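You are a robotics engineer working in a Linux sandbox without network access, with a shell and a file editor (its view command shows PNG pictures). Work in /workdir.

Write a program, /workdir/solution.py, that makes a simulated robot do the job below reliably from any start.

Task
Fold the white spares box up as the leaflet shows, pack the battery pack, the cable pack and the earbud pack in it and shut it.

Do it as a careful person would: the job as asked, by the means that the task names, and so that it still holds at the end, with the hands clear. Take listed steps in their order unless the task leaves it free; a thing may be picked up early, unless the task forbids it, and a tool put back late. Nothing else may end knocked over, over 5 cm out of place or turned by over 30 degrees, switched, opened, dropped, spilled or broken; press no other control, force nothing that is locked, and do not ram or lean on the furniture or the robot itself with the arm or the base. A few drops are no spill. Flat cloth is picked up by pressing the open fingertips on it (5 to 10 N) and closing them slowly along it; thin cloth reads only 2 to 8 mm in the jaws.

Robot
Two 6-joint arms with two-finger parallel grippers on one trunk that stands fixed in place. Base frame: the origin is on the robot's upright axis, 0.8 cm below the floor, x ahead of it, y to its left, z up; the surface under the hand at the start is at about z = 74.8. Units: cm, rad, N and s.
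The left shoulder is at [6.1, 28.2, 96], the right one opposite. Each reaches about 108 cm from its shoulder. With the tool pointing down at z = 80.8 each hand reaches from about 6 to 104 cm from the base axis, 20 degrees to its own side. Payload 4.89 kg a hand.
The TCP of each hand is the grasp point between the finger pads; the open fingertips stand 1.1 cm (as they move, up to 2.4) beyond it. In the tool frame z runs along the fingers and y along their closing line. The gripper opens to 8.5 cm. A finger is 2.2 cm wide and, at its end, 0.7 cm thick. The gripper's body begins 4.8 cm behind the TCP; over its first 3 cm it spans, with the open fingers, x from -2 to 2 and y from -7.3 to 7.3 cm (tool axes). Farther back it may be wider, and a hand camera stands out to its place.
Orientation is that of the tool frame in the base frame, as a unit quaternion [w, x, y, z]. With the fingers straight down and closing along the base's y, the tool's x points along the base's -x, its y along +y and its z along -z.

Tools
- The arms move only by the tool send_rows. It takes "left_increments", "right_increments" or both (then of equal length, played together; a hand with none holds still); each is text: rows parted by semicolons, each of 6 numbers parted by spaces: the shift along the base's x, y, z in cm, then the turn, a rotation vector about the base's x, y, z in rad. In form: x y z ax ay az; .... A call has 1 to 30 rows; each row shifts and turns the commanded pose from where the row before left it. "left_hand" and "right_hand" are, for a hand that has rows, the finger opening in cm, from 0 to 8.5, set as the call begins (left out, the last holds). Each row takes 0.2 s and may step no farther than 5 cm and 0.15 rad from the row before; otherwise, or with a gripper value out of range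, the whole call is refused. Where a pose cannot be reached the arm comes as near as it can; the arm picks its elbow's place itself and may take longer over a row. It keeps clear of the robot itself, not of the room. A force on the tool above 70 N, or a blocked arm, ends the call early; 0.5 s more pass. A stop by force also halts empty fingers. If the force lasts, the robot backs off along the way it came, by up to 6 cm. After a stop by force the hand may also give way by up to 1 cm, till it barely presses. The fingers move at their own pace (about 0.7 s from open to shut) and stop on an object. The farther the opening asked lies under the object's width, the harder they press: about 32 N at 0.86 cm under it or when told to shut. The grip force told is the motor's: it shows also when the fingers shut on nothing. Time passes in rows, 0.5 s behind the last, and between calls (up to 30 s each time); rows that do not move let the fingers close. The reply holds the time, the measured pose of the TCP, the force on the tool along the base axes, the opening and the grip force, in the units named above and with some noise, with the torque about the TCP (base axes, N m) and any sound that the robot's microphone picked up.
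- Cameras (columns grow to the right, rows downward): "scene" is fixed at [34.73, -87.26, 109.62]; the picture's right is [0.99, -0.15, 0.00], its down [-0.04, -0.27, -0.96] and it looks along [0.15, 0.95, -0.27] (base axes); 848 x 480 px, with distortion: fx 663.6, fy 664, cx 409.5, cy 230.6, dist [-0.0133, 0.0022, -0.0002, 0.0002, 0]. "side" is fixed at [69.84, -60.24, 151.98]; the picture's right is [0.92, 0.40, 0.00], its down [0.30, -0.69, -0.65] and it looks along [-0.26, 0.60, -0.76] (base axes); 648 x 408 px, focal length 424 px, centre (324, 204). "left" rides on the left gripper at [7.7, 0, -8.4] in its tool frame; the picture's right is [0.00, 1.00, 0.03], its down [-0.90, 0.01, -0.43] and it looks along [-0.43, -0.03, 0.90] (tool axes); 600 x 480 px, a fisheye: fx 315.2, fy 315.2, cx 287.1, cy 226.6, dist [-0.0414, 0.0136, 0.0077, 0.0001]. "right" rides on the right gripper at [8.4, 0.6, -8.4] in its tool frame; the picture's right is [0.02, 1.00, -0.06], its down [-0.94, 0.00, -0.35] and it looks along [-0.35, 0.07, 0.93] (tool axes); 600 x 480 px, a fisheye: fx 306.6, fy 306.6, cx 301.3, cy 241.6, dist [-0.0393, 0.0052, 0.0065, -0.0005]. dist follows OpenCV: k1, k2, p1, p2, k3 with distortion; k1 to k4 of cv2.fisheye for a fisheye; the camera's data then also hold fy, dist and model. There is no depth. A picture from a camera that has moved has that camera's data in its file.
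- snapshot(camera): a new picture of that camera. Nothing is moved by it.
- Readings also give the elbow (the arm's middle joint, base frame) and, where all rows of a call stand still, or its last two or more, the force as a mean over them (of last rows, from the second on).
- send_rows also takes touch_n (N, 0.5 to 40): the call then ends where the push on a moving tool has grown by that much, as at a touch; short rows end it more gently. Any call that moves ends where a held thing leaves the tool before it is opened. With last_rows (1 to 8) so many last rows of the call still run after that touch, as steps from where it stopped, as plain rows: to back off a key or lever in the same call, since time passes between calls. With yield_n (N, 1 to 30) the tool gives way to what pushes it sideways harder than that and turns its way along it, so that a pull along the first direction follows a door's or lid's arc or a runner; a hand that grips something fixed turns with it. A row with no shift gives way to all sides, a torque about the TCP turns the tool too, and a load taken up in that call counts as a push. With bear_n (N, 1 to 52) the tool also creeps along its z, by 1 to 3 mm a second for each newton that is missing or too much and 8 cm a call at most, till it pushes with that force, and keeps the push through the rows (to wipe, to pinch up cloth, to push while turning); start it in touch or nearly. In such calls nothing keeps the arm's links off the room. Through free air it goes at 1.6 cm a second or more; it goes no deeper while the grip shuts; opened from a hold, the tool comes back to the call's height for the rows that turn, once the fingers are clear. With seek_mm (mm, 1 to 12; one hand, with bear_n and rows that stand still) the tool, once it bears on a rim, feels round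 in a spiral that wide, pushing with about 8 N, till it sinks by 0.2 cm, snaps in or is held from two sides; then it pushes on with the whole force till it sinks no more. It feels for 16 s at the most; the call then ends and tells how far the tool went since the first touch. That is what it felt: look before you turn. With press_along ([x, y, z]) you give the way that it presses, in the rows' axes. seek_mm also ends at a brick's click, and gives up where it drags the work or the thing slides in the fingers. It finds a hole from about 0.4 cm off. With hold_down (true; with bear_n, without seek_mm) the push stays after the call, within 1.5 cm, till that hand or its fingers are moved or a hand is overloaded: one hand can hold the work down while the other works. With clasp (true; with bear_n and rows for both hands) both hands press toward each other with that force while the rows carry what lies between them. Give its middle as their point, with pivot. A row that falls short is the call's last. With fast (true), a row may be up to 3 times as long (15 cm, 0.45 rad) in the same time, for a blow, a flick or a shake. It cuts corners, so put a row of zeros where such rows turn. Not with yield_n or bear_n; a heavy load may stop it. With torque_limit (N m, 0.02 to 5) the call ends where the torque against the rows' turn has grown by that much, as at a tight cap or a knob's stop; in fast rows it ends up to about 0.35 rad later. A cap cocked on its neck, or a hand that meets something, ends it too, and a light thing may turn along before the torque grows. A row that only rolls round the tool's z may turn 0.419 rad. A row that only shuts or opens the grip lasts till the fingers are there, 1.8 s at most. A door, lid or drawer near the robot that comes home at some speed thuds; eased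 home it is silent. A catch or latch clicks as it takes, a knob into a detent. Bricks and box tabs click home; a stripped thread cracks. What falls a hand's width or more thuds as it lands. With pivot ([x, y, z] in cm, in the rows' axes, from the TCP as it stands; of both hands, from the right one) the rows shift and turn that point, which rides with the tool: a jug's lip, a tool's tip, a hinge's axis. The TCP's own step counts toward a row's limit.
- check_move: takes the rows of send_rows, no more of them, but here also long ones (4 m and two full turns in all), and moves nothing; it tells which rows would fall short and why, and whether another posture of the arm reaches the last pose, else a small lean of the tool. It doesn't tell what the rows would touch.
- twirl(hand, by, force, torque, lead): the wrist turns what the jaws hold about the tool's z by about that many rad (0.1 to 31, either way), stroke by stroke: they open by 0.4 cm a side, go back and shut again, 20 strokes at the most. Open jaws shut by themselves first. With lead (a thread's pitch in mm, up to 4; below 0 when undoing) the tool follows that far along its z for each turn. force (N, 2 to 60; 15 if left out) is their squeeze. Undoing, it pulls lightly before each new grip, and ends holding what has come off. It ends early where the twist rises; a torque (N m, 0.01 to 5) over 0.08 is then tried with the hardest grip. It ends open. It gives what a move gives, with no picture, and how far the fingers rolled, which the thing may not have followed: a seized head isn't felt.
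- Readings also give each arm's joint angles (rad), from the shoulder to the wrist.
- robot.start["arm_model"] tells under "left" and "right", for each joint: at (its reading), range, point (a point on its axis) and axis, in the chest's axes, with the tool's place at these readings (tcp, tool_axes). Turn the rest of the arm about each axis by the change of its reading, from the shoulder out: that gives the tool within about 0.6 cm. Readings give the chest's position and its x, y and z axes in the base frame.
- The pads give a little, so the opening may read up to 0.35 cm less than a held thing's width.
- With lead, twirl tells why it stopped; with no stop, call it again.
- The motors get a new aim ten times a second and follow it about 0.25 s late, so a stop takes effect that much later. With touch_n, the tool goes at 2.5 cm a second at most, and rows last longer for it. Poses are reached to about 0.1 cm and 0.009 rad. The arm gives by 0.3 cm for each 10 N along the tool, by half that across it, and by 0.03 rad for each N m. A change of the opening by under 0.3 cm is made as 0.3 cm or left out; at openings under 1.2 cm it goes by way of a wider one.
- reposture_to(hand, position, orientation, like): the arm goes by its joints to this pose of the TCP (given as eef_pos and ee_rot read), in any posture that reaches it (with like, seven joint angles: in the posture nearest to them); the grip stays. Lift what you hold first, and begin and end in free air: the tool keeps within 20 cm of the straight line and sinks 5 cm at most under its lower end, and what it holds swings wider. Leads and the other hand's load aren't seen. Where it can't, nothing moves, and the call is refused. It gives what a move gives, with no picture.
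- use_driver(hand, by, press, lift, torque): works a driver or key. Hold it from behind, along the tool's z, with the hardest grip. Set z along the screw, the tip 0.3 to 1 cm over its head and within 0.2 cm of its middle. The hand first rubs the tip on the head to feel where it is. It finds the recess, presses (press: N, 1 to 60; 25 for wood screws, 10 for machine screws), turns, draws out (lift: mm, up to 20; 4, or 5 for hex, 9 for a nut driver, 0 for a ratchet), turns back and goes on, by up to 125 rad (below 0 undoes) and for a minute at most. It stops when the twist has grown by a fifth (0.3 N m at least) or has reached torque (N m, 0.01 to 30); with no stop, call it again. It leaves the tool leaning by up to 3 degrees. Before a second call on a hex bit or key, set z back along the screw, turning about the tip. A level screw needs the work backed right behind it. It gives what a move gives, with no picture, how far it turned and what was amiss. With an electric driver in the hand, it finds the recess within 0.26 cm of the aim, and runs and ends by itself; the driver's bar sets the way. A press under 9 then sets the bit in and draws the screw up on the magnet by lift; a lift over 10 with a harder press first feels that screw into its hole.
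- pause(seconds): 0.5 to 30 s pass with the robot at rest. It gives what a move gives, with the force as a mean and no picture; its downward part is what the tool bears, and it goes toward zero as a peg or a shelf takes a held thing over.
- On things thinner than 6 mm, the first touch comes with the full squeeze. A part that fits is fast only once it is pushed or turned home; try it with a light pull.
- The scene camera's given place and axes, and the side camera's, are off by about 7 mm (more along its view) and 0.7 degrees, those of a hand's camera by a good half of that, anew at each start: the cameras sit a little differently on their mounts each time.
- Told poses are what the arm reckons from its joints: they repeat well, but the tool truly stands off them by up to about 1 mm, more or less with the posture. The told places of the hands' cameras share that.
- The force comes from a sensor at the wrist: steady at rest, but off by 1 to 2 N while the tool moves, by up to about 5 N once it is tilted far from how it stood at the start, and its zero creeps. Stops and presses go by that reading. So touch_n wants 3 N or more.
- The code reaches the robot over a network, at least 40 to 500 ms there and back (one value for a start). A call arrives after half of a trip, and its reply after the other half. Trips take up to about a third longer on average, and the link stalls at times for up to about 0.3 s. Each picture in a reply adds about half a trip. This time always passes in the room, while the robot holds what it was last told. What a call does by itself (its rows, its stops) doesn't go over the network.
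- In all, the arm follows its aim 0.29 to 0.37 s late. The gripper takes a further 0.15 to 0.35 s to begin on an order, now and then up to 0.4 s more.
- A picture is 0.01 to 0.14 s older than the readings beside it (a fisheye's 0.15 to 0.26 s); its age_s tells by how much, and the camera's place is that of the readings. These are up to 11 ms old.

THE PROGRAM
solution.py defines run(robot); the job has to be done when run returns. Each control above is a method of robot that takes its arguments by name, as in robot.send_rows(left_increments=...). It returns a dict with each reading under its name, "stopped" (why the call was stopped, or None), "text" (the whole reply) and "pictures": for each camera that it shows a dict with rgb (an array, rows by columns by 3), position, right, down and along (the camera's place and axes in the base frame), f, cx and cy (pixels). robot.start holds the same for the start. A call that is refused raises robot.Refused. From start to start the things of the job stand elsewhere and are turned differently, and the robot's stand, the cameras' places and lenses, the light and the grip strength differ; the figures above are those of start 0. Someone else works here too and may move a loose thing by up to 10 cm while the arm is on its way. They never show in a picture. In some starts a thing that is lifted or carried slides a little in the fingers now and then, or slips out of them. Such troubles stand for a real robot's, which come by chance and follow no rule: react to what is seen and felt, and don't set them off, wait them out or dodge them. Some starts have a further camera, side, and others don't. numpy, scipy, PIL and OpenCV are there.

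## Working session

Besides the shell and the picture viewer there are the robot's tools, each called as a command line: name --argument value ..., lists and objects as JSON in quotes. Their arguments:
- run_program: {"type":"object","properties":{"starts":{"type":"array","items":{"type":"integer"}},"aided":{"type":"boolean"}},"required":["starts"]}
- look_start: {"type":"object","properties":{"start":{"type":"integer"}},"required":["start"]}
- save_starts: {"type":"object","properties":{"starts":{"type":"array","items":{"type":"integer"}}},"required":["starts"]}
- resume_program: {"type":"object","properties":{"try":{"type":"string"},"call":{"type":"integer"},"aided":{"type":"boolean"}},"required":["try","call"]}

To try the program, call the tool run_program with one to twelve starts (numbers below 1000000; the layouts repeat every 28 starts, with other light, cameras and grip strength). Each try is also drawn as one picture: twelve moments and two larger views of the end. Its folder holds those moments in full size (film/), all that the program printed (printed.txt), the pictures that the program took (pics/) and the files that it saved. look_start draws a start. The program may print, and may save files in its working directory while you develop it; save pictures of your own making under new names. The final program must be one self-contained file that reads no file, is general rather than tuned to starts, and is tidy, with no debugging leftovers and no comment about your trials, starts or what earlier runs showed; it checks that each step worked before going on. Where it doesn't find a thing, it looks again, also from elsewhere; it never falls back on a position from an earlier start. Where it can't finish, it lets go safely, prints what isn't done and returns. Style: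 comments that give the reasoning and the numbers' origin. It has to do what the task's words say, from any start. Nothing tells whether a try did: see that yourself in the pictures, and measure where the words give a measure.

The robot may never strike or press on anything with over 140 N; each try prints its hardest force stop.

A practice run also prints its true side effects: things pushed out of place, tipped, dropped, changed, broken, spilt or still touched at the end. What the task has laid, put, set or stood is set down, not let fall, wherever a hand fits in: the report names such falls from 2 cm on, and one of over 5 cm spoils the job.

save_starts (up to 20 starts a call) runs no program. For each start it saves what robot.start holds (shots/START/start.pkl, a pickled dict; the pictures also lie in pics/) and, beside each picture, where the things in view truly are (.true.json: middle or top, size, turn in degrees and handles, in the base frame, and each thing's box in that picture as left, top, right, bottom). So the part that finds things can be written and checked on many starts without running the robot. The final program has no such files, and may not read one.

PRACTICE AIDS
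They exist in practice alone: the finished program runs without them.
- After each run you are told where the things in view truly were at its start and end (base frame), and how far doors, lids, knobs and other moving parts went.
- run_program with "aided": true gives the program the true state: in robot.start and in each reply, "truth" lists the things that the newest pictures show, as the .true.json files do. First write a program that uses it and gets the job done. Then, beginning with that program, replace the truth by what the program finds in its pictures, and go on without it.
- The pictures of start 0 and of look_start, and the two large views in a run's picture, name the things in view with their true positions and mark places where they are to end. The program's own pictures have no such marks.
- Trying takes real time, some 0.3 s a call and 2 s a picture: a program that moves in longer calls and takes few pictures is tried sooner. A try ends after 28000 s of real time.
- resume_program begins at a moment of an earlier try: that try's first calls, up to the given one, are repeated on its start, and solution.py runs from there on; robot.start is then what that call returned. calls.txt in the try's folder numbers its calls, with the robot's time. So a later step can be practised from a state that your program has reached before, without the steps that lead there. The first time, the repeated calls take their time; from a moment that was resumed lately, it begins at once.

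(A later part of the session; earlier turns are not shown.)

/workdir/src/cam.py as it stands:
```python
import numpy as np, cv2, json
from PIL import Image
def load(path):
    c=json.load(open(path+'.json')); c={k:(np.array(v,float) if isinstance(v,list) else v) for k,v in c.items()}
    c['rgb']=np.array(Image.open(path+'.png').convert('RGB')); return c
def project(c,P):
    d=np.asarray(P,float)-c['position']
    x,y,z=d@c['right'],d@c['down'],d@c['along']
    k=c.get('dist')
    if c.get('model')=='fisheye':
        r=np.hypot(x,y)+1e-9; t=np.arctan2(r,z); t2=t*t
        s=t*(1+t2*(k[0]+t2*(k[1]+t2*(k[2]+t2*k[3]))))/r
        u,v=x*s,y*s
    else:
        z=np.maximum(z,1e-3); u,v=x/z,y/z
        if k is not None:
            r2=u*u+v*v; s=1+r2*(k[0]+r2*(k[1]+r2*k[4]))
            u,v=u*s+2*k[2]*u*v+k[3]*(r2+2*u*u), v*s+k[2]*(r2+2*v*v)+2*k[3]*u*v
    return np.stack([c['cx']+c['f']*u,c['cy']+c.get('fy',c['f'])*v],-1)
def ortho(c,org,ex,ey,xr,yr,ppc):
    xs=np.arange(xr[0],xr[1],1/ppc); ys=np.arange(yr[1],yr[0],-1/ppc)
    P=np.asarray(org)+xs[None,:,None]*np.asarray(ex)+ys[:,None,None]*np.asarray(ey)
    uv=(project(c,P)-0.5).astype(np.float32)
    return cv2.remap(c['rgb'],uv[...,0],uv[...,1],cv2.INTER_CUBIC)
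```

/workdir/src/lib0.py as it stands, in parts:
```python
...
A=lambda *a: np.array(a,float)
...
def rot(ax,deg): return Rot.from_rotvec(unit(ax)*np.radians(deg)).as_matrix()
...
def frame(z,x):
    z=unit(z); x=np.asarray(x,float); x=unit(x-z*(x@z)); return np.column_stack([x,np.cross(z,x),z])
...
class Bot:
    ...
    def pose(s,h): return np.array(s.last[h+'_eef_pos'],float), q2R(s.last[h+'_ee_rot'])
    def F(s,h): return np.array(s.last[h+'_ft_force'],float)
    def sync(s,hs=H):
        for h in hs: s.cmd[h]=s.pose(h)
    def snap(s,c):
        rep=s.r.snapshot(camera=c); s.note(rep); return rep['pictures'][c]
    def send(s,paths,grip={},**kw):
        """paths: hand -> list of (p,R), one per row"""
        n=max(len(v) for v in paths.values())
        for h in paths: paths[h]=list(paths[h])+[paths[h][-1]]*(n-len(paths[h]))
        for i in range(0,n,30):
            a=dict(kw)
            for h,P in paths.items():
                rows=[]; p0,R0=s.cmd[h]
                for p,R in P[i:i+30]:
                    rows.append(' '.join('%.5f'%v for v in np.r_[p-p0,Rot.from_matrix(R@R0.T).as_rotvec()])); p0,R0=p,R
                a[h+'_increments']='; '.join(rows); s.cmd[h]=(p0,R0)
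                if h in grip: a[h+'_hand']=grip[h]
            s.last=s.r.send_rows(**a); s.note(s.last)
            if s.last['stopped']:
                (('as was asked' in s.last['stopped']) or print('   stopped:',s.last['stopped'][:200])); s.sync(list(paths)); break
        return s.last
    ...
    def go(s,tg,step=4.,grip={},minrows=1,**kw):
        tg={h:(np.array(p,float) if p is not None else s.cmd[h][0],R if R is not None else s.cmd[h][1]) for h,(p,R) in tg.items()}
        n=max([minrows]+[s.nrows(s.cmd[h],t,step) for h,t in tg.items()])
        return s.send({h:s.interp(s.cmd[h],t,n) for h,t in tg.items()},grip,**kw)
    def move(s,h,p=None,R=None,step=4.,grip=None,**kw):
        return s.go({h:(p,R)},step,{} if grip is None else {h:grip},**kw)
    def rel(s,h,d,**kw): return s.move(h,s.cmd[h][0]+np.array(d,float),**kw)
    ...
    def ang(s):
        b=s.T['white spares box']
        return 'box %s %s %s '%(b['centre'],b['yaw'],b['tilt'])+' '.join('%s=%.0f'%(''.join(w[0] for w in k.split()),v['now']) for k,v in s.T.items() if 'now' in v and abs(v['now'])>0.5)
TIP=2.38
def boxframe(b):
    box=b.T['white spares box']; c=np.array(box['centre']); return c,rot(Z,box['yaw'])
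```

run_program --starts '[8]' --aided true

```text
start 8: the program ran to its end; ended at 178 s after 82 calls; force stops 0; side effects: none; picture: runs/007_start8/film.png
truly, at the start (base frame, cm): white spares box middle [48.1, 2.2, 74.9], turned -105.0 degrees; battery pack middle [80.2, 19.4, 75.5], turned -43.0 degrees; white spares box inside top [48.2, 2.2, 75.0], turned -105.0 degrees; cable pack middle [56.7, 26.1, 75.6], turned 73.0 degrees; earbud pack middle [53.9, -19.9, 75.6], turned 104.0 degrees; white spares box right lid wing middle [59.5, -12.5, 74.9], turned to 0.0 degrees (shut 90.0, open 0.0); white spares box right back ear middle [52.1, -11.4, 74.9], turned to 0.0 degrees (shut 90.0, open 0.0); white spares box right side middle [44.8, -9.5, 74.9], turned to 0.0 degrees (shut 90.0, open 0.0); white spares box lid middle [62.3, -1.7, 74.9], turned to -0.0 degrees (shut 90.0, open 0.0); white spares box lid flap middle [68.7, -3.5, 74.9], turned to 0.0 degrees (shut 90.0, open 0.0); white spares box back wall middle [55.4, 0.2, 74.9], turned to -0.0 degrees (shut 90.0, open 0.0); white spares box right front ear middle [37.4, -7.4, 74.9], turned to 0.0 degrees (shut 90.0, open 0.0); white spares box left back ear middle [58.5, 11.9, 74.9], turned to 0.0 degrees (shut 90.0, open 0.0); white spares box left side middle [51.3, 13.9, 74.9], turned to 0.0 degrees (shut 90.0, open 0.0); white spares box left lid wing middle [65.4, 8.9, 74.9], turned to 0.0 degrees (shut 90.0, open 0.0); white spares box front wall middle [40.7, 4.3, 74.9], turned to -0.0 degrees (shut 90.0, open 0.0)
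truly, at the end (base frame, cm): white spares box middle [48.3, 2.2, 74.9], turned -106.0 degrees; battery pack middle [80.2, 19.4, 75.5], turned -43.0 degrees; white spares box inside top [48.4, 2.2, 75.0], turned -106.0 degrees; cable pack middle [56.7, 26.1, 75.6], turned 73.0 degrees; earbud pack middle [53.9, -19.9, 75.6], turned 104.0 degrees; white spares box right side middle [45.4, -8.2, 76.8], turned to 72.2 degrees (shut 90.0, open 0.0); white spares box right back ear middle [52.7, -10.2, 76.7], turned to -0.6 degrees (shut 90.0, open 0.0); white spares box back wall middle [55.6, 0.2, 74.9], turned to 0.1 degrees (shut 90.0, open 0.0); white spares box front wall middle [40.9, 4.2, 74.9], turned to 0.0 degrees (shut 90.0, open 0.0); white spares box right front ear middle [37.9, -6.1, 76.7], turned to -0.6 degrees (shut 90.0, open 0.0); white spares box wall top middle [38.7, 4.9, 74.9], turned to -0.0 degrees (shut 90.0, open 0.0); white spares box inner wall middle [36.6, 5.5, 74.9], turned to -0.0 degrees (shut 90.0, open 0.0); white spares box lid middle [62.5, -1.7, 74.9], turned to -0.1 degrees (shut 90.0, open 0.0); white spares box left side middle [51.5, 13.9, 74.9], turned to 0.9 degrees (shut 90.0, open 0.0); white spares box right lid wing middle [59.7, -12.5, 74.9], turned to -0.0 degrees (shut 90.0, open 0.0); white spares box left front ear middle [44.1, 15.9, 75.0], turned to 1.1 degrees (shut 90.0, open 0.0)
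truly, parts that move: white spares box right lid wing turns from 90 (shut) to 0 (open) degrees: 0 at the start, 0 to 0 on the way, -0 at the end; white spares box right back ear turns from 90 (shut) to 0 (open) degrees: 0 at the start, -10.3 to 0.1 on the way, -0.6 at the end; white spares box right side turns from 90 (shut) to 0 (open) degrees: 0 at the start, 0 to 140.1 on the way, 72.2 at the end; white spares box lid turns from 90 (shut) to 0 (open) degrees: -0 at the start, -0.1 to -0 on the way, -0.1 at the end; white spares box lid flap turns from 90 (shut) to 0 (open) degrees: 0 at the start, 0 to 0 on the way, 0 at the end; white spares box back wall turns from 90 (shut) to 0 (open) degrees: -0 at the start, -0 to 0.1 on the way, 0.1 at the end; white spares box right front ear turns from 90 (shut) to 0 (open) degrees: 0 at the start, -10.3 to 0.1 on the way, -0.6 at the end; white spares box left back ear turns from 90 (shut) to 0 (open) degrees: 0 at the start, 0 to 0.8 on the way, 0.8 at the end
card [11.95  2.57] [-0.1  0.7] -0.0
card [11.96  2.55] [-0.1  4.7] -0.0
card [11.96  2.54] [ 1.4 10.2] -0.0
card [11.96  2.52] [ 3.3 21.2] -0.0
table [16.05  2.26] [-0.3  0.3] -0.0
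table [16.06  2.25] [ 6.4 22. ] -0.0
table [16.06  2.25] [ 2.2 10.2] -0.0
table [16.05  2.26] [-0.3  2.8] -0.0
bear [15.27  2.23] [1.9 3.2] -0.0
arc [13.31  5.05] [0.6 0.2] -0.0
bear [15.2   2.27] [1.3 3. ] -0.0
arc [13.29  5.04] [ 0.5 -0.1] 1.2
bear [15.1   2.24] [1.4 0.2] 1.0
arc [13.2   5.16] [6.2 3.5] 59.9
push [12.54  4.27] [4.3 2.7] 71.0
     back 33.4
push [12.08  4.14] [3.7 0.7] 78.0
     back 37.0
push [11.37  4.07] [ 2.9 -1.5] 89.0
     back 43.0
   20s 43.0
push [10.79  4.03] [ 6.7 -1.4] 105.9
     back 52.2
push [9.87 4.12] [5.5 0.7] 130.1
     back 65.0
push [9.14 4.05] [14.6  5.6] 140.1
     back 72.3
   20s 72.3
table [-15.78   2.29] [0.3 0.5] -0.0
table [-15.8    2.27] [-0.3  5.2] -0.0
bear [-15.     2.27] [-2.8  4.8] -0.0
arc [-13.     5.01] [-0.7  0.2] -0.0
bear [-14.85   2.27] [-1.4  3. ] -0.0
arc [-12.87   5.  ] [-0.4  0.4] 1.3
bear [-14.91   2.26] [-1.8  2.7] 1.3
arc [-12.9    4.96] [-0.7 -0.2] 0.9
bear [-14.89   2.27] [0.7 2.4] 0.9
arc [-12.92   4.94] [-0.6 -0.1] 1.2
bear [-15.02   2.27] [0. 3.] 1.2
arc [-12.98   4.93] [-0.5  0. ] 0.9
```

```bash
cd /workdir; ls runs/007_start8/pics; tail -5 runs/007_start8/printed.txt; python3 -c "
from PIL import Image
import glob
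f=sorted(glob.glob('runs/007_start8/pics/*.png'))[-2:]
W=Image.new('RGB',(1200,480))
for i,p in enumerate(f): W.paste(Image.open(p),(600*i,0))
W.resize((1800,720),Image.LANCZOS).save('v/a.png')"; for g in osmesa egl; do MUJOCO_GL=$g python3 -c "
import mujoco
m=mujoco.MjModel.from_xml_string('<mujoco><worldbody><geom size=\"1\"/></worldbody></mujoco>')
r=mujoco.Renderer(m);print('ok')" 2>&1 | tail -1; done
```

```text
000_left.json
000_left.png
000_right.json
000_right.png
000_scene.json
000_scene.png
000_side.json
000_side.png
002_right.json
002_right.png
064_left.json
064_left.png
102_right.json
102_right.png
103_left.json
103_left.png
arc [-12.9    4.96] [-0.7 -0.2] 0.9
bear [-14.89   2.27] [0.7 2.4] 0.9
arc [-12.92   4.94] [-0.6 -0.1] 1.2
bear [-15.02   2.27] [0. 3.] 1.2
arc [-12.98   4.93] [-0.5  0. ] 0.9
AttributeError: 'NoneType' object has no attribute 'glGetError'
AttributeError: 'NoneType' object has no attribute 'eglQueryString'
```

View /workdir/v/a.png

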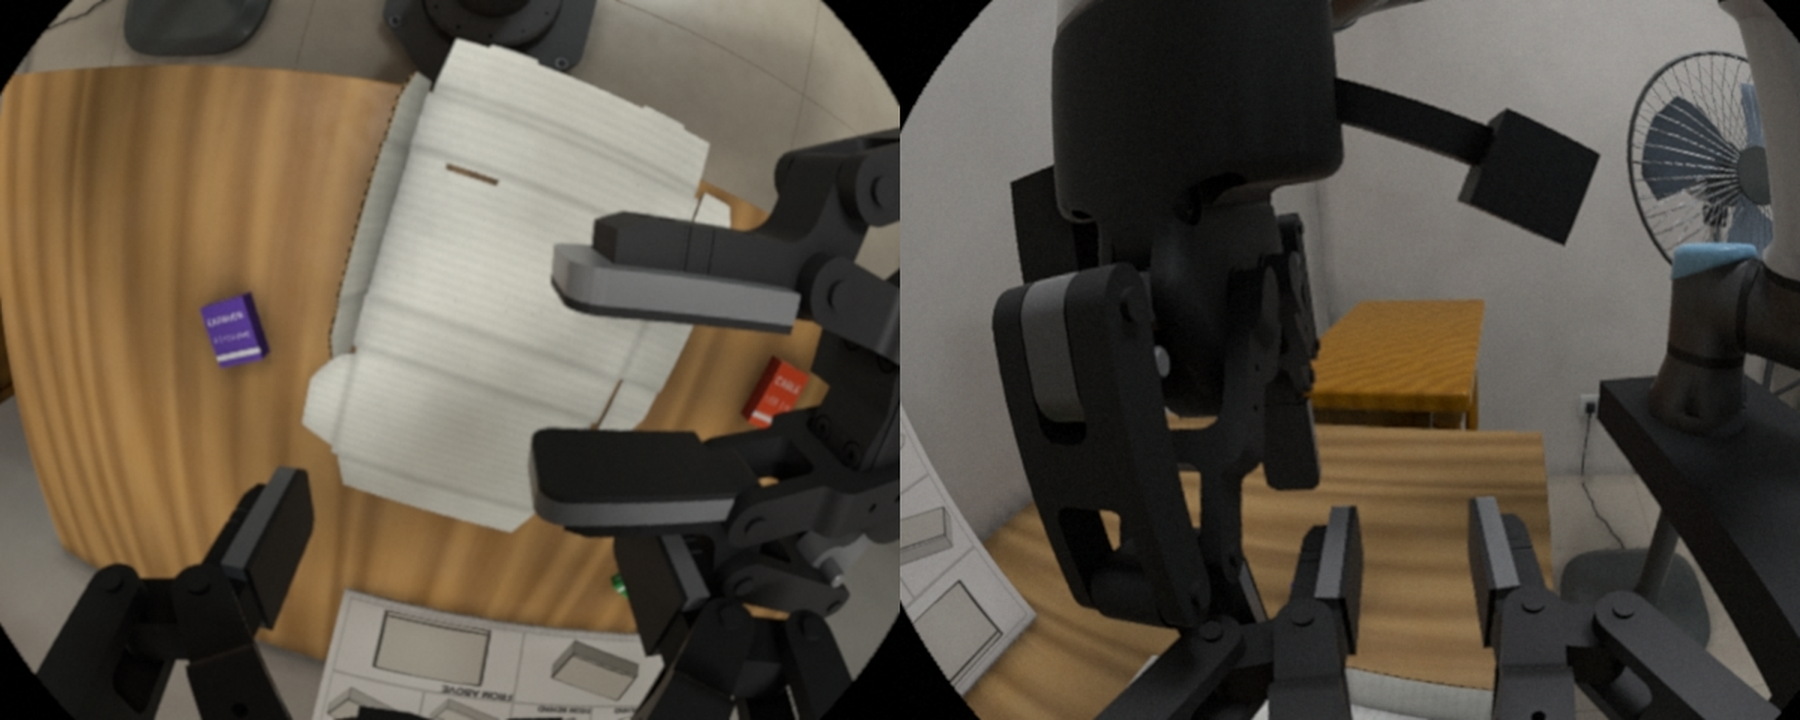

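```bash
cd /workdir
cat > src/e4.py <<'E'
D=np.radians
class Job:
    def __init__(s,robot):
        s.b=Bot(robot); s.r=robot; s.loc()
    def loc(s):
        T=s.b.T; s.c,s.R=boxframe(s.b)
    def W(s,*p): return s.c+s.R@(A(*p) if len(p)==3 else p[0])
    def P(s,p,R,pt=(0,0,TIP)):
        R=s.R@R; return s.W(np.array(p,float))-R@np.array(pt,float),R
    def tip(s,h,pt=(0,0,TIP)):
        p,R=s.b.pose(h); return s.R.T@(p+R@np.array(pt,float)-s.c)
    def st(s,tag,h,full=False):
        a=s.b.ang(); snd=[l for l in s.b.last['text'].split('\n') if 'sound' in l or 'hear' in l]
        print(tag,s.tip(h),np.round(s.R.T@s.b.F(h),1),a if full else a.split(']')[1][8:],*snd)
    def up(s,hs=H,dz=9):
        s.b.sync(hs); s.b.go({k:(s.b.cmd[k][0]+Z*dz,None) for k in hs})
    def hold(s,h,x,y,f=30,lean=.45):
        b=s.b; e=X*(1 if h=='right' else -1); R=frame(-Z*np.cos(lean)-e*np.sin(lean),e)
        b.move(h,*s.P((x,y,9),R),grip=0); b.move(h,*s.P((x,y,1.2),R)); b.rel(h,(0,0,-2),step=.3,touch_n=4)
        b.move(h,minrows=5,bear_n=f,hold_down=True,press_along=[0,0,-1])
    def lift(s,h,hinge,e,r,d=.2,upto=55,R=None):
        b=s.b; R=frame(-Z,e) if R is None else R; pt=(-1.1*np.sign(R[:,0]@e),0,TIP); hinge=np.array(hinge,float)
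        b.move(h,*s.P(hinge+e*(r+.7)+Z*6,R,pt),grip=0)
        for k in range(4):
            b.move(h,*s.P(hinge+e*(r+.7)+Z*.4,R,pt))
            b.rel(h,(0,0,-1.5),step=.2,touch_n=4); z0=b.cmd[h][0][2]
            b.rel(h,Z*.07,minrows=2)
            b.rel(h,-s.R@e*1.5,step=.15,touch_n=7); s.st('edge',h)
            p0=b.cmd[h][0].copy(); p0[2]=z0+.02; E=s.R@e
            P=[(p0-E*r+(r-d-max(0,t-.6))*(E*np.cos(t)+Z*np.sin(t)),s.R@R) for t in D(np.r_[0,np.arange(0,upto+1,5)])]
            b.send({h:P}); s.st('arc',h)
            if b.F(h)@E>1.5: return True
            b.rel(h,E*(r*.5+1))
    def side(s,sg):
        b=s.b; h,o=('right','left')[::sg]; e=X*sg; R=frame(-Z,e); pt=(-1.1,0,TIP)
        s.hold(o,-3*sg,0)
        if not s.lift(h,e*10.15,e,3.92): raise SystemExit
        arc=lambda t:s.P(e*10.15+3.1*(e*np.cos(D(t))+Z*np.sin(D(t)))+.14*(e*np.sin(D(t))-Z*np.cos(D(t))),R,pt)
        b.send({h:[arc(t) for t in range(70,121,10)]}); s.st('120',h)
        for t in (130,140,150,160,170):
            b.send({h:[arc(t-5),arc(t)]}); s.st(t,h)
            if np.linalg.norm(b.F(h))>25: break
        b.rel(h,Z*4); b.rel(h,Z*2); s.st('rest',h)
        s.up([o])
    def ears(s,sg):
        b=s.b; h,o=('right','left')[::sg]; e=X*sg
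        s.hold(o,-5*sg,0)
        th=D(b.T[h+' side']['now']); u=e*np.cos(th)+Z*np.sin(th); n=-e*np.sin(th)+Z*np.cos(th); R=frame(-u,e)
        for fy in (-1,1):
            pos=lambda a,r=3.4,k=2:s.P(e*10.15+Y*fy*5.32+u*k+r*(Y*fy*np.cos(D(a))+n*np.sin(D(a))),R)
            b.move(h,*pos(-40,k=6)); b.move(h,*pos(-40))
            b.send({h:[pos(a) for a in range(-30,111,10)]}); s.st('ear',h)
            for a in (125,140,150):
                b.send({h:[pos(a-5),pos(a)]}); s.st(a,h)
                if np.linalg.norm(b.F(h))>12: break
            b.move(h,*pos(90,5.5)); b.rel(h,s.R@u*5); s.st('rest',h)
        s.up([o])
def run(robot):
    j=Job(robot); b=j.b
    b.move('left',A(45,30,100),frame(-Z,Y))
    R=frame(-Z,X); pt=(0,0,1.1)
    b.move('right',*j.P((0,3,12),R,pt),grip=8.5); b.snap('right')
    b.move('right',*j.P((0,3,1),R,pt)); b.rel('right',-Z*2,step=.3,touch_n=4)
    b.move('right',minrows=5,bear_n=15,hold_down=True); b.sync(['right'])
    p=b.cmd['right'][0].copy(); p[:2]=[44,-2]
    b.move('right',p,frame(-Z,-Y),minrows=15,bear_n=15); j.st('drag','right',True)
    j.up(['right']); j.loc(); b.snap('right')
    j.side(1); j.side(-1); j.ears(-1); j.ears(1)
    j.up(); b.snap('right'); b.snap('side')
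E
cat src/lib0.py src/e4.py > solution.py
```

```text
(no output)
```

run_program --starts '[11]' --aided true

```text
start 11: the program ran to its end; ended at 72 s after 38 calls; force stops 2, the hardest at 182 N; side effects: none; picture: runs/008_start11/film.png
truly, at the start (base frame, cm): white spares box middle [44.5, -2.3, 75.0], turned -136.0 degrees; battery pack middle [44.2, 21.0, 75.6], turned -40.0 degrees; white spares box inside top [44.6, -2.4, 75.2], turned -136.0 degrees; cable pack middle [36.3, -25.7, 75.7], turned -60.0 degrees; earbud pack middle [66.5, 29.6, 75.6], turned -4.0 degrees; white spares box left front ear middle [47.7, 11.7, 75.0], turned to 0.0 degrees (shut 90.0, open 0.0); white spares box left side middle [53.1, 6.2, 75.0], turned to 0.0 degrees (shut 90.0, open 0.0); leaflet middle [78.7, 5.4, 88.1], turned -96.0 degrees; white spares box lid flap middle [59.4, -17.5, 75.0], turned to 0.0 degrees (shut 90.0, open 0.0); white spares box lid middle [54.8, -12.8, 75.0], turned to -0.0 degrees (shut 90.0, open 0.0); white spares box left back ear middle [58.4, 0.8, 75.0], turned to 0.0 degrees (shut 90.0, open 0.0); white spares box left lid wing middle [62.9, -5.2, 75.0], turned to 0.0 degrees (shut 90.0, open 0.0); white spares box right lid wing middle [47.0, -20.7, 75.0], turned to 0.0 degrees (shut 90.0, open 0.0); white spares box back wall middle [49.8, -7.7, 75.0], turned to -0.0 degrees (shut 90.0, open 0.0); white spares box wall top middle [37.5, 4.8, 75.0], turned to -0.0 degrees (shut 90.0, open 0.0); white spares box inner wall middle [35.9, 6.4, 75.0], turned to 0.0 degrees (shut 90.0, open 0.0)
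truly, at the end (base frame, cm): white spares box middle [44.3, -0.5, 75.0], turned -131.0 degrees; battery pack middle [44.2, 21.0, 75.6], turned -40.0 degrees; white spares box inside top [44.4, -0.6, 75.2], turned -131.0 degrees; cable pack middle [36.3, -25.7, 75.7], turned -60.0 degrees; earbud pack middle [66.5, 29.6, 75.6], turned -4.0 degrees; white spares box right side middle [36.4, -9.7, 75.0], turned to -0.0 degrees (shut 90.0, open 0.0); white spares box back wall middle [50.1, -5.4, 75.0], turned to -0.0 degrees (shut 90.0, open 0.0); white spares box right back ear middle [42.1, -14.6, 75.0], turned to 0.0 degrees (shut 90.0, open 0.0); white spares box front wall middle [38.5, 4.5, 75.0], turned to 0.0 degrees (shut 90.0, open 0.0); white spares box left side middle [52.1, 8.7, 75.0], turned to 0.0 degrees (shut 90.0, open 0.0); white spares box right front ear middle [30.5, -4.6, 75.0], turned to 0.0 degrees (shut 90.0, open 0.0); white spares box wall top middle [36.7, 6.0, 75.0], turned to -0.0 degrees (shut 90.0, open 0.0); white spares box left back ear middle [57.9, 3.8, 75.0], turned to 0.0 degrees (shut 90.0, open 0.0); white spares box left front ear middle [46.2, 13.7, 75.0], turned to 0.0 degrees (shut 90.0, open 0.0); white spares box inner wall middle [35.0, 7.4, 75.0], turned to -0.0 degrees (shut 90.0, open 0.0); white spares box lid middle [55.4, -10.1, 75.0], turned to 0.0 degrees (shut 90.0, open 0.0)
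truly, parts that move: white spares box left front ear turns from 90 (shut) to 0 (open) degrees: 0 at the start, 0 to 0 on the way, 0 at the end; white spares box left side turns from 90 (shut) to 0 (open) degrees: 0 at the start, 0 to 0 on the way, 0 at the end; white spares box lid flap turns from 90 (shut) to 0 (open) degrees: 0 at the start, 0 to 0 on the way, 0 at the end; white spares box lid turns from 90 (shut) to 0 (open) degrees: -0 at the start, -0 to -0 on the way, 0 at the end; white spares box left back ear turns from 90 (shut) to 0 (open) degrees: 0 at the start, 0 to 0 on the way, 0 at the end; white spares box left lid wing turns from 90 (shut) to 0 (open) degrees: 0 at the start, 0 to 0 on the way, 0 at the end; white spares box right lid wing turns from 90 (shut) to 0 (open) degrees: 0 at the start, 0 to 0 on the way, 0 at the end; white spares box back wall turns from 90 (shut) to 0 (open) degrees: -0 at the start, -0 to -0 on the way, -0 at the end
drag [-0.12 -0.37 -1.4 ] [-0.2  4.4 12.9] box [43.5, -1.2, 75.0] -130.0 0 
   stopped: stopped in row 2 (right hand): the force on the tool passed its limit at 97 N (the readings are from after the stop) (hand on the other arm); the commanded pose is now the measured one
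   stopped: stopped in row 2 (right hand): the force on the tool passed its limit at 182 N (the readings are from after the stop); the commanded pose is now the measured one
edge [15.86 -0.16  0.01] [ 0.4 -0.2 -1.3] 0 
arc [13.88  0.06  2.68] [ 0.   0.  -1.2] 0 
edge [14.43  0.24 -0.04] [ 0.8 -0.1 -0.3] 0 
arc [12.41  0.2   2.62] [-0.4 -0.  -0.8] 0 
edge [14.44  0.14 -0.06] [ 0.2  0.1 -1.2] 0 
arc [12.47  0.13  2.62] [-0.  -0.3 -1.2] 0 
edge [14.36  0.14 -0.08] [ 0.2 -0.5 -0.8] 0 
arc [12.4   0.21  2.61] [-0.1  0.2 -1. ] 0
```

```bash
cd /workdir
python3 - <<'E'
s=open('/workdir/src/lib0.py').read()
s=s.replace("""(('as was asked' in s.last['stopped']) or print('   stopped:',s.last['stopped'][:200])); s.sync(list(paths)); break""","""if 'as was asked' not in s.last['stopped']: print('   stopped:',s.last['stopped'][:200]); raise SystemExit
                s.sync(list(paths)); break""")
open('/workdir/src/lib0.py','w').write(s)
s=open('/workdir/src/e4.py').read()
s=s.replace("""s.b.go({k:(s.b.cmd[k][0]+Z*dz,None) for k in hs})""","""s.b.go({k:(s.b.cmd[k][0]+Z*max(0,dz-s.tip(k)[2]),None) for k in hs})
        s.b.go({k:s.P((SG[k]*16,0,dz),frame(-Z,X*SG[k])) for k in hs})""")
s=s.replace("D=np.radians","D=np.radians; SG={'left':-1,'right':1}")
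s=s.replace("s.up([o])","s.up()")
s=s[:s.index('def run')]+'''
def run(robot):
    j=Job(robot); b=j.b
    b.go({k:j.P((SG[k]*13,0,12),frame(-Z,X*SG[k])) for k in H},grip={k:0 for k in H}); b.snap('right')
    b.go({k:j.P((SG[k]*13,0,.8),frame(-Z,X*SG[k])) for k in H})
    b.rel('right',-Z*2,step=.3,touch_n=4); b.rel('right',-Z*.25,minrows=3); j.st('press','right',True)
    b.rel('right',j.R@X*-2,step=.3); j.st('drag','right',True)
    b.rel('left',-Z*2,step=.3,touch_n=4); b.rel('left',-Z*.25,minrows=3); j.st('press','left',True)
    c=(b.cmd['left'][0]+b.cmd['right'][0])/2
    for ang,sh in ((-35,0),(24,3)):
        b.send({k:[(c+X*sh*f+rot(Z,ang*f)@(b.cmd[k][0]-c),rot(Z,ang*f)@b.cmd[k][1]) for f in np.linspace(0,1,15)] for k in H}); j.st('turn','left',True); j.st('turn','right')
    j.up(); j.loc()
    j.side(1); j.side(-1); j.ears(-1); j.ears(1)
    j.up(); b.snap('right'); b.snap('side')
'''
open('/workdir/src/e4.py','w').write(s)
E
cat src/lib0.py src/e4.py > solution.py
```

```text
(no output)
```

run_program --starts '[14]' --aided true

```text
start 14: the program ran to its end; ended at 76 s after 41 calls; force stops 0; side effects: order box is still touched; picture: runs/009_start14/film.png
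truly, at the start (base frame, cm): white spares box middle [38.0, -14.5, 73.3], turned -99.0 degrees; battery pack middle [43.3, -34.5, 73.9], turned 68.0 degrees; white spares box inside top [38.2, -14.6, 73.4], turned -99.0 degrees; cable pack middle [38.0, 10.6, 73.9], turned -132.0 degrees; earbud pack middle [67.9, 12.6, 73.9], turned 162.0 degrees; white spares box right lid wing middle [51.0, -28.0, 73.3], turned to 0.0 degrees (shut 90.0, open 0.0); white spares box right back ear middle [43.5, -27.7, 73.3], turned to 0.0 degrees (shut 90.0, open 0.0); white spares box lid middle [52.6, -17.0, 73.3], turned to -0.0 degrees (shut 90.0, open 0.0); white spares box right side middle [36.0, -26.5, 73.3], turned to 0.0 degrees (shut 90.0, open 0.0); white spares box lid flap middle [59.1, -18.1, 73.3], turned to 0.0 degrees (shut 90.0, open 0.0); white spares box back wall middle [45.6, -15.8, 73.3], turned to -0.0 degrees (shut 90.0, open 0.0); white spares box left lid wing middle [54.6, -6.0, 73.3], turned to 0.0 degrees (shut 90.0, open 0.0); leaflet middle [81.5, -12.0, 86.4], turned -95.0 degrees; white spares box right front ear middle [28.4, -25.2, 73.3], turned to 0.0 degrees (shut 90.0, open 0.0); white spares box left back ear middle [47.5, -3.9, 73.3], turned to 0.0 degrees (shut 90.0, open 0.0); white spares box front wall middle [30.5, -13.3, 73.3], turned to -0.0 degrees (shut 90.0, open 0.0)
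truly, at the end (base frame, cm): white spares box middle [41.7, -13.4, 73.3], turned -107.0 degrees; battery pack middle [43.3, -34.5, 73.9], turned 68.0 degrees; white spares box inside top [41.9, -13.4, 73.4], turned -107.0 degrees; cable pack middle [38.0, 10.6, 73.9], turned -132.0 degrees; earbud pack middle [67.9, 12.6, 73.9], turned 162.0 degrees; white spares box right side middle [38.2, -25.0, 73.3], turned to -0.0 degrees (shut 90.0, open 0.0); white spares box left side middle [45.3, -1.8, 73.3], turned to 0.0 degrees (shut 90.0, open 0.0); white spares box front wall middle [34.5, -11.1, 73.3], turned to 0.0 degrees (shut 90.0, open 0.0); white spares box back wall middle [49.0, -15.6, 73.3], turned to 0.0 degrees (shut 90.0, open 0.0); white spares box right back ear middle [45.4, -27.1, 73.3], turned to 0.1 degrees (shut 90.0, open 0.0); white spares box right front ear middle [30.8, -22.6, 73.3], turned to 0.0 degrees (shut 90.0, open 0.0); white spares box wall top middle [32.3, -10.5, 73.3], turned to -0.0 degrees (shut 90.0, open 0.0); white spares box left back ear middle [52.5, -4.1, 73.3], turned to 0.0 degrees (shut 90.0, open 0.0); white spares box left front ear middle [37.9, 0.5, 73.3], turned to 0.1 degrees (shut 90.0, open 0.0); white spares box inner wall middle [30.1, -9.8, 73.3], turned to -0.0 degrees (shut 90.0, open 0.0); white spares box lid middle [55.8, -17.7, 73.3], turned to -0.0 degrees (shut 90.0, open 0.0)
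truly, parts that move: white spares box right lid wing turns from 90 (shut) to 0 (open) degrees: 0 at the start, 0 to 0 on the way, 0 at the end; white spares box right back ear turns from 90 (shut) to 0 (open) degrees: 0 at the start, 0 to 0.1 on the way, 0.1 at the end; white spares box lid turns from 90 (shut) to 0 (open) degrees: -0 at the start, -0 to -0 on the way, -0 at the end; white spares box right side turns from 90 (shut) to 0 (open) degrees: 0 at the start, 0 to 0.2 on the way, -0 at the end; white spares box lid flap turns from 90 (shut) to 0 (open) degrees: 0 at the start, 0 to 0 on the way, 0 at the end; white spares box back wall turns from 90 (shut) to 0 (open) degrees: -0 at the start, -0 to -0 on the way, 0 at the end; white spares box left lid wing turns from 90 (shut) to 0 (open) degrees: 0 at the start, 0 to 0 on the way, 0 at the end; white spares box right front ear turns from 90 (shut) to 0 (open) degrees: 0 at the start, 0 to 0.1 on the way, 0 at the end
press [13.07  0.01  0.09] [ 0.6 -1.   6.1] box [38.0, -14.5, 73.3] -99.0 0 
drag [11.19  0.03  0.1 ] [ 4.1 -0.2  8.3] box [38.5, -12.9, 73.3] -100.0 0 
press [-13.03  -0.11   0.11] [-1.2 -0.7  5.1] box [38.5, -12.9, 73.3] -100.0 0 
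turn [-10.92   6.81   0.11] [-2.9 -2.8  8.3] box [41.2, -14.8, 73.3] -116.0 0 
turn [ 9.1  -6.93  0.16] [-0.1 -0.2  0.1] 0 
turn [-13.24   5.28   0.09] [2.1 2.4 7.5] box [41.7, -13.4, 73.3] -107.0 0 
turn [10.52  0.66  0.12] [ 0.4 -1.   2. ] 0 
edge [15.22 -0.05 -0.09] [ 1.2  0.1 -0.4] 0 
arc [13.2  -0.08  2.65] [ 0.4 -0.7 -0.3] 0 
edge [15.23 -0.01 -0.09] [ 1.3 -0.2  0. ] 0 
arc [13.18 -0.03  2.57] [ 0.4 -0.1  0. ] 0 
edge [15.2   0.02 -0.06] [1.2 0.4 0.2] 0 
arc [13.19  0.11  2.56] [0.5 0.1 0. ] 0 
edge [15.21 -0.01 -0.11] [ 1.8  0.3 -0.3] 0 
arc [13.19 -0.    2.63] [ 0.9 -0.1 -0.2] 0
```

```bash
cd /workdir && sed -n 12,22p runs/009_start14/calls.txt | tr '\n' ';'; python3 - <<'E'
s=open('/workdir/src/e4.py').read()
open('/workdir/src/job0.py','w').write(s[:s.index('def run')])
E
cat > src/e5.py <<'E'
def run(robot):
    j=Job(robot); b=j.b; h='right'; e=X; E=j.R@e
    def s(): 
        t=j.tip(h,pt); f=j.R.T@b.F(h); return '%.2f,%.2f F%.1f,%.1f a%.1f'%(t[0],t[2],f[0],f[2],b.T['right side']['now'])
    for name,R,g,pt,y in (('x',frame(-Z,X),0,(-1.1,0,TIP),0),('pad',frame(-Z-X*.055,-Y),8,None,0)):
        if pt is None: pt=(0,4*np.sign(R[0,1]),1.2)
        b.sync([h]); b.rel(h,Z*3)
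        b.move(h,*j.P((14.6,y,3),R,pt),grip=g); b.snap(h); b.move(h,*j.P((14.6,y,.5),R,pt))
        b.rel(h,-Z*2,step=.1,touch_n=3); print(name,'table',s()); p0=b.cmd[h][0].copy()
        for dz in (.2,.1,.0):
            b.move(h,p0+Z*.4); b.move(h,p0+Z*dz,minrows=3); b.rel(h,-E*1.2,step=.1,touch_n=4); print(' dz',dz,s())
        p1=b.cmd[h][0].copy(); p1[2]=p0[2]
        for d in (.15,.3):
            b.move(h,p0+Z*.4); b.move(h,p0,minrows=3); b.move(h,p1-E*d,minrows=3); out=[s()]
            for dz in (.1,.2,.3,.45,.6):
                b.move(h,p1-E*(d+dz*dz/7.8)+Z*dz,minrows=1); out.append(s())
            print(' d',d,' | '.join(out)); b.rel(h,E*1)
E
cat src/lib0.py src/job0.py src/e5.py > solution.py
```

```text
12 24.1 s send_rows;13 25.8 s send_rows;14 27.0 s send_rows;15 28.4 s send_rows;16 30.2 s send_rows;17 31.3 s send_rows;18 32.5 s send_rows;19 34.3 s send_rows;20 35.6 s send_rows;21 37.9 s send_rows;22 41.3 s send_rows;
```

resume_program --try "009_start14" --call 17 --aided true

```text
start 14: the program ran to its end; ended at 118 s after 64 calls; force stops 0; side effects: order box is still touched; picture: runs/010_start14/film.png
truly, at the start (base frame, cm): white spares box middle [38.0, -14.5, 73.3], turned -99.0 degrees; battery pack middle [43.3, -34.5, 73.9], turned 68.0 degrees; white spares box inside top [38.2, -14.6, 73.4], turned -99.0 degrees; cable pack middle [38.0, 10.6, 73.9], turned -132.0 degrees; earbud pack middle [67.9, 12.6, 73.9], turned 162.0 degrees; white spares box right lid wing middle [51.0, -28.0, 73.3], turned to 0.0 degrees (shut 90.0, open 0.0); white spares box right back ear middle [43.5, -27.7, 73.3], turned to 0.0 degrees (shut 90.0, open 0.0); white spares box lid middle [52.6, -17.0, 73.3],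 turned to -0.0 degrees (shut 90.0, open 0.0); white spares box right side middle [36.0, -26.5, 73.3], turned to 0.0 degrees (shut 90.0, open 0.0); white spares box lid flap middle [59.1, -18.1, 73.3], turned to 0.0 degrees (shut 90.0, open 0.0); white spares box back wall middle [45.6, -15.8, 73.3], turned to -0.0 degrees (shut 90.0, open 0.0); white spares box left lid wing middle [54.6, -6.0, 73.3], turned to 0.0 degrees (shut 90.0, open 0.0); leaflet middle [81.5, -12.0, 86.4], turned -95.0 degrees; white spares box right front ear middle [28.4, -25.2, 73.3], turned to 0.0 degrees (shut 90.0, open 0.0); white spares box left back ear middle [47.5, -3.9, 73.3], turned to 0.0 degrees (shut 90.0, open 0.0); white spares box front wall middle [30.5, -13.3, 73.3], turned to -0.0 degrees (shut 90.0, open 0.0)
truly, at the end (base frame, cm): white spares box middle [41.8, -13.3, 73.3], turned -107.0 degrees; battery pack middle [43.3, -34.5, 73.9], turned 68.0 degrees; white spares box inside top [42.0, -13.4, 73.4], turned -107.0 degrees; cable pack middle [38.0, 10.6, 73.9], turned -132.0 degrees; earbud pack middle [67.9, 12.6, 73.9], turned 162.0 degrees; white spares box right side middle [38.2, -24.9, 73.3], turned to 0.1 degrees (shut 90.0, open 0.0); white spares box right back ear middle [45.4, -27.1, 73.3], turned to 0.1 degrees (shut 90.0, open 0.0); white spares box right front ear middle [30.8, -22.6, 73.3], turned to 0.0 degrees (shut 90.0, open 0.0); white spares box left side middle [45.4, -1.8, 73.3], turned to 0.0 degrees (shut 90.0, open 0.0); white spares box front wall middle [34.5, -11.1, 73.3], turned to 0.0 degrees (shut 90.0, open 0.0); white spares box back wall middle [49.1, -15.6, 73.3], turned to 0.0 degrees (shut 90.0, open 0.0); white spares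 box wall top middle [32.3, -10.4, 73.3], turned to -0.0 degrees (shut 90.0, open 0.0); white spares box left back ear middle [52.6, -4.0, 73.3], turned to 0.0 degrees (shut 90.0, open 0.0); white spares box left front ear middle [38.0, 0.5, 73.3], turned to 0.1 degrees (shut 90.0, open 0.0); white spares box inner wall middle [30.2, -9.7, 73.3], turned to -0.0 degrees (shut 90.0, open 0.0); white spares box right lid wing middle [52.8, -28.4, 73.3], turned to 0.0 degrees (shut 90.0, open 0.0)
truly, parts that move: white spares box right lid wing turns from 90 (shut) to 0 (open) degrees: 0 at the start, 0 to 0 on the way, 0 at the end; white spares box right back ear turns from 90 (shut) to 0 (open) degrees: 0 at the start, 0 to 0.1 on the way, 0.1 at the end; white spares box lid turns from 90 (shut) to 0 (open) degrees: -0 at the start, -0 to -0 on the way, -0 at the end; white spares box right side turns from 90 (shut) to 0 (open) degrees: 0 at the start, 0 to 8.4 on the way, 0.1 at the end; white spares box lid flap turns from 90 (shut) to 0 (open) degrees: 0 at the start, 0 to 0 on the way, 0 at the end; white spares box back wall turns from 90 (shut) to 0 (open) degrees: -0 at the start, -0 to -0 on the way, 0 at the end; white spares box left lid wing turns from 90 (shut) to 0 (open) degrees: 0 at the start, 0 to 0 on the way, 0 at the end; white spares box right front ear turns from 90 (shut) to 0 (open) degrees: 0 at the start, 0 to 0.1 on the way, 0 at the end
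x table 14.63,-0.16 F0.1,0.1 a0.0
 dz 0.2 14.08,0.02 F1.0,0.1 a0.5
 dz 0.1 14.12,-0.09 F1.0,-0.2 a0.1
 dz 0.0 14.12,-0.10 F1.3,-0.3 a0.2
 d 0.15 14.12,-0.17 F4.0,0.0 a0.1 | 14.12,-0.17 F3.9,0.1 a0.1 | 14.10,-0.05 F4.7,-0.7 a1.4 | 14.11,0.02 F4.8,-1.2 a2.6 | 14.10,0.25 F5.0,-1.2 a5.0 | 14.06,0.36 F5.8,-1.6 a6.4
 d 0.3 14.09,-0.17 F8.6,0.0 a0.4 | 14.09,-0.10 F9.0,0.0 a1.4 | 14.09,-0.02 F8.8,-0.1 a2.4 | 14.09,0.02 F8.9,-0.4 a3.4 | 14.06,0.20 F8.4,-1.1 a5.7 | 14.04,0.33 F8.8,-1.9 a7.7
pad table 14.67,-0.08 F0.3,0.3 a0.1
 dz 0.2 13.79,0.16 F-0.3,2.2 a-0.0
 dz 0.1 14.02,-0.03 F2.2,0.3 a0.6
 dz 0.0 14.02,-0.07 F2.0,0.3 a0.8
 d 0.15 14.01,-0.11 F5.5,0.0 a0.8 | 14.01,-0.05 F5.6,-0.7 a2.1 | 13.98,0.05 F5.8,-1.0 a3.2 | 13.98,0.11 F5.7,-1.3 a4.2 | 13.99,0.27 F5.3,-1.5 a6.4 | 13.96,0.43 F4.7,-1.9 a8.4
 d 0.3 13.95,-0.07 F9.7,0.0 a0.4 | 13.93,0.00 F9.7,0.0 a1.7 | 13.91,0.09 F9.7,-0.2 a2.8 | 13.91,0.15 F9.9,-0.6 a3.8 | 13.90,0.29 F9.3,-0.6 a6.0 | 13.86,0.43 F9.6,-1.5 a8.2
```

```bash
cd /workdir && sed -i 's/def lift(s,h,hinge,e,r,d=.2,/def lift(s,h,hinge,e,r,d=.45,/; s/step=.15,touch_n=7/step=.15,touch_n=4/' src/job0.py && cat > src/e5.py <<'E'
def run(robot):
    j=Job(robot); b=j.b; h='right'; e=X; E=j.R@e; R=frame(-Z,X); pt=(-1.1,0,TIP)
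    def s(): 
        t=j.tip(h,pt); f=j.R.T@b.F(h); return 'a%.0f %.2f,%.2f F%.1f,%.1f M%.1f'%(b.T['right side']['now'],t[0]-10.15,t[2],f[0],f[2],f[0]*t[2]-f[2]*(t[0]-10.15))
    b.move(h,*j.P((14.6,0,3),R,pt),grip=0); b.snap(h); b.move(h,*j.P((14.6,0,.5),R,pt))
    b.rel(h,-Z*2,step=.1,touch_n=3); p0=b.cmd[h][0].copy(); b.rel(h,Z*.06); b.rel(h,-E*1.2,step=.1,touch_n=4)
    p1=b.cmd[h][0].copy(); p1[2]=p0[2]; r=3.92; d=.45; out=[]
    for t in D([0,5,10,15,20,25,30,35,42,50,60]):
        b.move(h,p1-E*r+(r-d-max(0,t-.6))*(E*np.cos(t)+Z*np.sin(t)),minrows=2); out.append(s())
    arc=lambda t:j.P(e*10.15+3.1*(e*np.cos(D(t))+Z*np.sin(D(t)))+.14*(e*np.sin(D(t))-Z*np.cos(D(t))),R,pt)
    t0=60
    for t in (80,100,120,110,100,120,130,140,150,160,170,180,190):
        b.send({h:[arc(a) for a in np.linspace(t0,t,4)[1:]]}); out.append(s()); t0=t
        if np.linalg.norm(b.F(h))>25: break
    for t in (150,130,110,95):
        b.send({h:[arc(a) for a in np.linspace(t0,t,4)[1:]]}); out.append(s()); t0=t
    print(' | '.join(out))
    b.rel(h,Z*4); j.st('rest',h); j.up()
    j.side(-1); j.ears(-1); j.ears(1)
    j.up(); b.snap('right'); b.snap('side')
E
cat src/lib0.py src/job0.py src/e5.py > solution.py
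```

```text
(no output)
```

resume_program --try "009_start14" --call 17 --aided true

```text
start 14: the program ran to its end; ended at 91 s after 42 calls; force stops 1, the hardest at 70 N; side effects: order box is still touched; picture: runs/011_start14/film.png
truly, at the start (base frame, cm): white spares box middle [38.0, -14.5, 73.3], turned -99.0 degrees; battery pack middle [43.3, -34.5, 73.9], turned 68.0 degrees; white spares box inside top [38.2, -14.6, 73.4], turned -99.0 degrees; cable pack middle [38.0, 10.6, 73.9], turned -132.0 degrees; earbud pack middle [67.9, 12.6, 73.9], turned 162.0 degrees; white spares box right lid wing middle [51.0, -28.0, 73.3], turned to 0.0 degrees (shut 90.0, open 0.0); white spares box right back ear middle [43.5, -27.7, 73.3], turned to 0.0 degrees (shut 90.0, open 0.0); white spares box lid middle [52.6, -17.0, 73.3], turned to -0.0 degrees (shut 90.0, open 0.0); white spares box right side middle [36.0, -26.5, 73.3], turned to 0.0 degrees (shut 90.0, open 0.0); white spares box lid flap middle [59.1, -18.1, 73.3], turned to 0.0 degrees (shut 90.0, open 0.0); white spares box back wall middle [45.6, -15.8, 73.3], turned to -0.0 degrees (shut 90.0, open 0.0); white spares box left lid wing middle [54.6, -6.0, 73.3], turned to 0.0 degrees (shut 90.0, open 0.0); leaflet middle [81.5, -12.0, 86.4], turned -95.0 degrees; white spares box right front ear middle [28.4, -25.2, 73.3], turned to 0.0 degrees (shut 90.0, open 0.0); white spares box left back ear middle [47.5, -3.9, 73.3], turned to 0.0 degrees (shut 90.0, open 0.0); white spares box front wall middle [30.5, -13.3, 73.3], turned to -0.0 degrees (shut 90.0, open 0.0)
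truly, at the end (base frame, cm): white spares box middle [41.8, -13.3, 73.3], turned -107.0 degrees; battery pack middle [43.3, -34.5, 73.9], turned 68.0 degrees; white spares box inside top [41.9, -13.3, 73.4], turned -107.0 degrees; cable pack middle [38.0, 10.6, 73.9], turned -132.0 degrees; earbud pack middle [67.9, 12.6, 73.9], turned 162.0 degrees; white spares box left side middle [45.3, -1.7, 73.3], turned to 0.0 degrees (shut 90.0, open 0.0); white spares box right side middle [38.8, -22.9, 75.2], turned to 91.6 degrees (shut 90.0, open 0.0); white spares box left front ear middle [37.9, 0.5, 73.3], turned to 0.1 degrees (shut 90.0, open 0.0); white spares box left back ear middle [52.5, -3.9, 73.3], turned to 0.0 degrees (shut 90.0, open 0.0); white spares box front wall middle [34.5, -11.1, 73.3], turned to 0.0 degrees (shut 90.0, open 0.0); white spares box back wall middle [49.1, -15.5, 73.3], turned to 0.0 degrees (shut 90.0, open 0.0); white spares box right front ear middle [31.5, -22.3, 75.3], turned to -40.2 degrees (shut 90.0, open 0.0); white spares box right back ear middle [45.1, -26.4, 75.2], turned to -40.2 degrees (shut 90.0, open 0.0); white spares box wall top middle [32.3, -10.4, 73.3], turned to -0.0 degrees (shut 90.0, open 0.0); white spares box inner wall middle [30.2, -9.7, 73.3], turned to -0.0 degrees (shut 90.0, open 0.0); white spares box lid middle [55.9, -17.6, 73.3], turned to 0.0 degrees (shut 90.0, open 0.0)
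truly, parts that move: white spares box right lid wing turns from 90 (shut) to 0 (open) degrees: 0 at the start, 0 to 0 on the way, 0 at the end; white spares box right back ear turns from 90 (shut) to 0 (open) degrees: 0 at the start, -78.9 to 0.1 on the way, -40.2 at the end; white spares box lid turns from 90 (shut) to 0 (open) degrees: -0 at the start, -0 to -0 on the way, 0 at the end; white spares box right side turns from 90 (shut) to 0 (open) degrees: 0 at the start, 0 to 161.4 on the way, 91.6 at the end; white spares box lid flap turns from 90 (shut) to 0 (open) degrees: 0 at the start, 0 to 0 on the way, 0 at the end; white spares box back wall turns from 90 (shut) to 0 (open) degrees: -0 at the start, -0 to -0 on the way, 0 at the end; white spares box left lid wing turns from 90 (shut) to 0 (open) degrees: 0 at the start, 0 to 0 on the way, 0 at the end; white spares box right front ear turns from 90 (shut) to 0 (open) degrees: 0 at the start, -78.9 to 0 on the way, -40.2 at the end
a-0 3.92,-0.12 F14.6,3.4 M-15.1 | a3 3.91,0.09 F14.3,-0.7 M4.0 | a7 3.88,0.36 F14.0,-0.8 M8.1 | a12 3.78,0.69 F15.2,-0.4 M11.9 | a17 3.72,0.98 F14.7,0.0 M14.3 | a21 3.61,1.21 F15.9,1.0 M15.7 | a27 3.43,1.61 F14.8,2.2 M16.3 | a32 3.25,1.94 F15.2,4.0 M16.5 | a38 3.01,2.29 F19.0,9.7 M14.4 | a47 2.61,2.69 F20.7,15.3 M15.8 | a58 1.98,3.16 F19.9,24.0 M15.3 | a78 0.76,3.71 F8.3,22.7 M13.5 | a97 -0.52,3.79 F0.8,20.4 M13.5 | a117 -1.78,3.45 F-5.9,19.1 M13.6 | a108 -1.21,3.64 F-3.9,20.8 M11.0 | a99 -0.63,3.78 F-1.1,19.9 M8.4 | a117 -1.79,3.44 F-5.7,18.7 M14.0 | a126 -2.29,3.13 F-8.8,18.5 M14.8 | a136 -2.19,2.19 F3.9,5.0 M19.4 | a142 -2.44,1.92 F7.5,9.5 M37.6 | a149 -2.65,1.63 F10.0,16.1 M58.9 | a160 -2.92,1.13 F5.9,14.8 M49.8 | a161 -2.97,1.04 F9.5,28.9 M95.6 | a149 -2.64,1.66 F1.4,1.8 M7.1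 | a130 -1.89,2.42 F1.4,0.4 M4.1 | a109 -0.93,2.95 F0.4,0.2 M1.4 | a95 -0.14,3.08 F0.0,-0.2 M0.1
rest [11.12  0.05  7.03] [ 0.1 -0.1 -0.1] 0 rs=92 rbe=-40 rfe=-40
   stopped: stopped in row 2 (left hand): the force on the tool passed its limit at 70 N (the readings are from after the stop); the commanded pose is now the measured one
```

```bash
cd /workdir && tail -4 runs/011_start14/calls.txt; ls runs/011_start14/film; python3 -c "
from PIL import Image
import glob
f=sorted(glob.glob('runs/011_start14/film/*.png'))[-1]
im=Image.open(f); print(im.size); im.save('v/a.png')"
```

```text
56 87.0 s send_rows
57 88.8 s send_rows
58 89.8 s send_rows
59 91.2 s send_rows
00_30s.png
01_37s.png
02_43s.png
03_49s.png
04_54s.png
05_60s.png
06_66s.png
07_72s.png
08_77s.png
09_84s.png
10_90s.png
11_91s.png
(640, 400)
```

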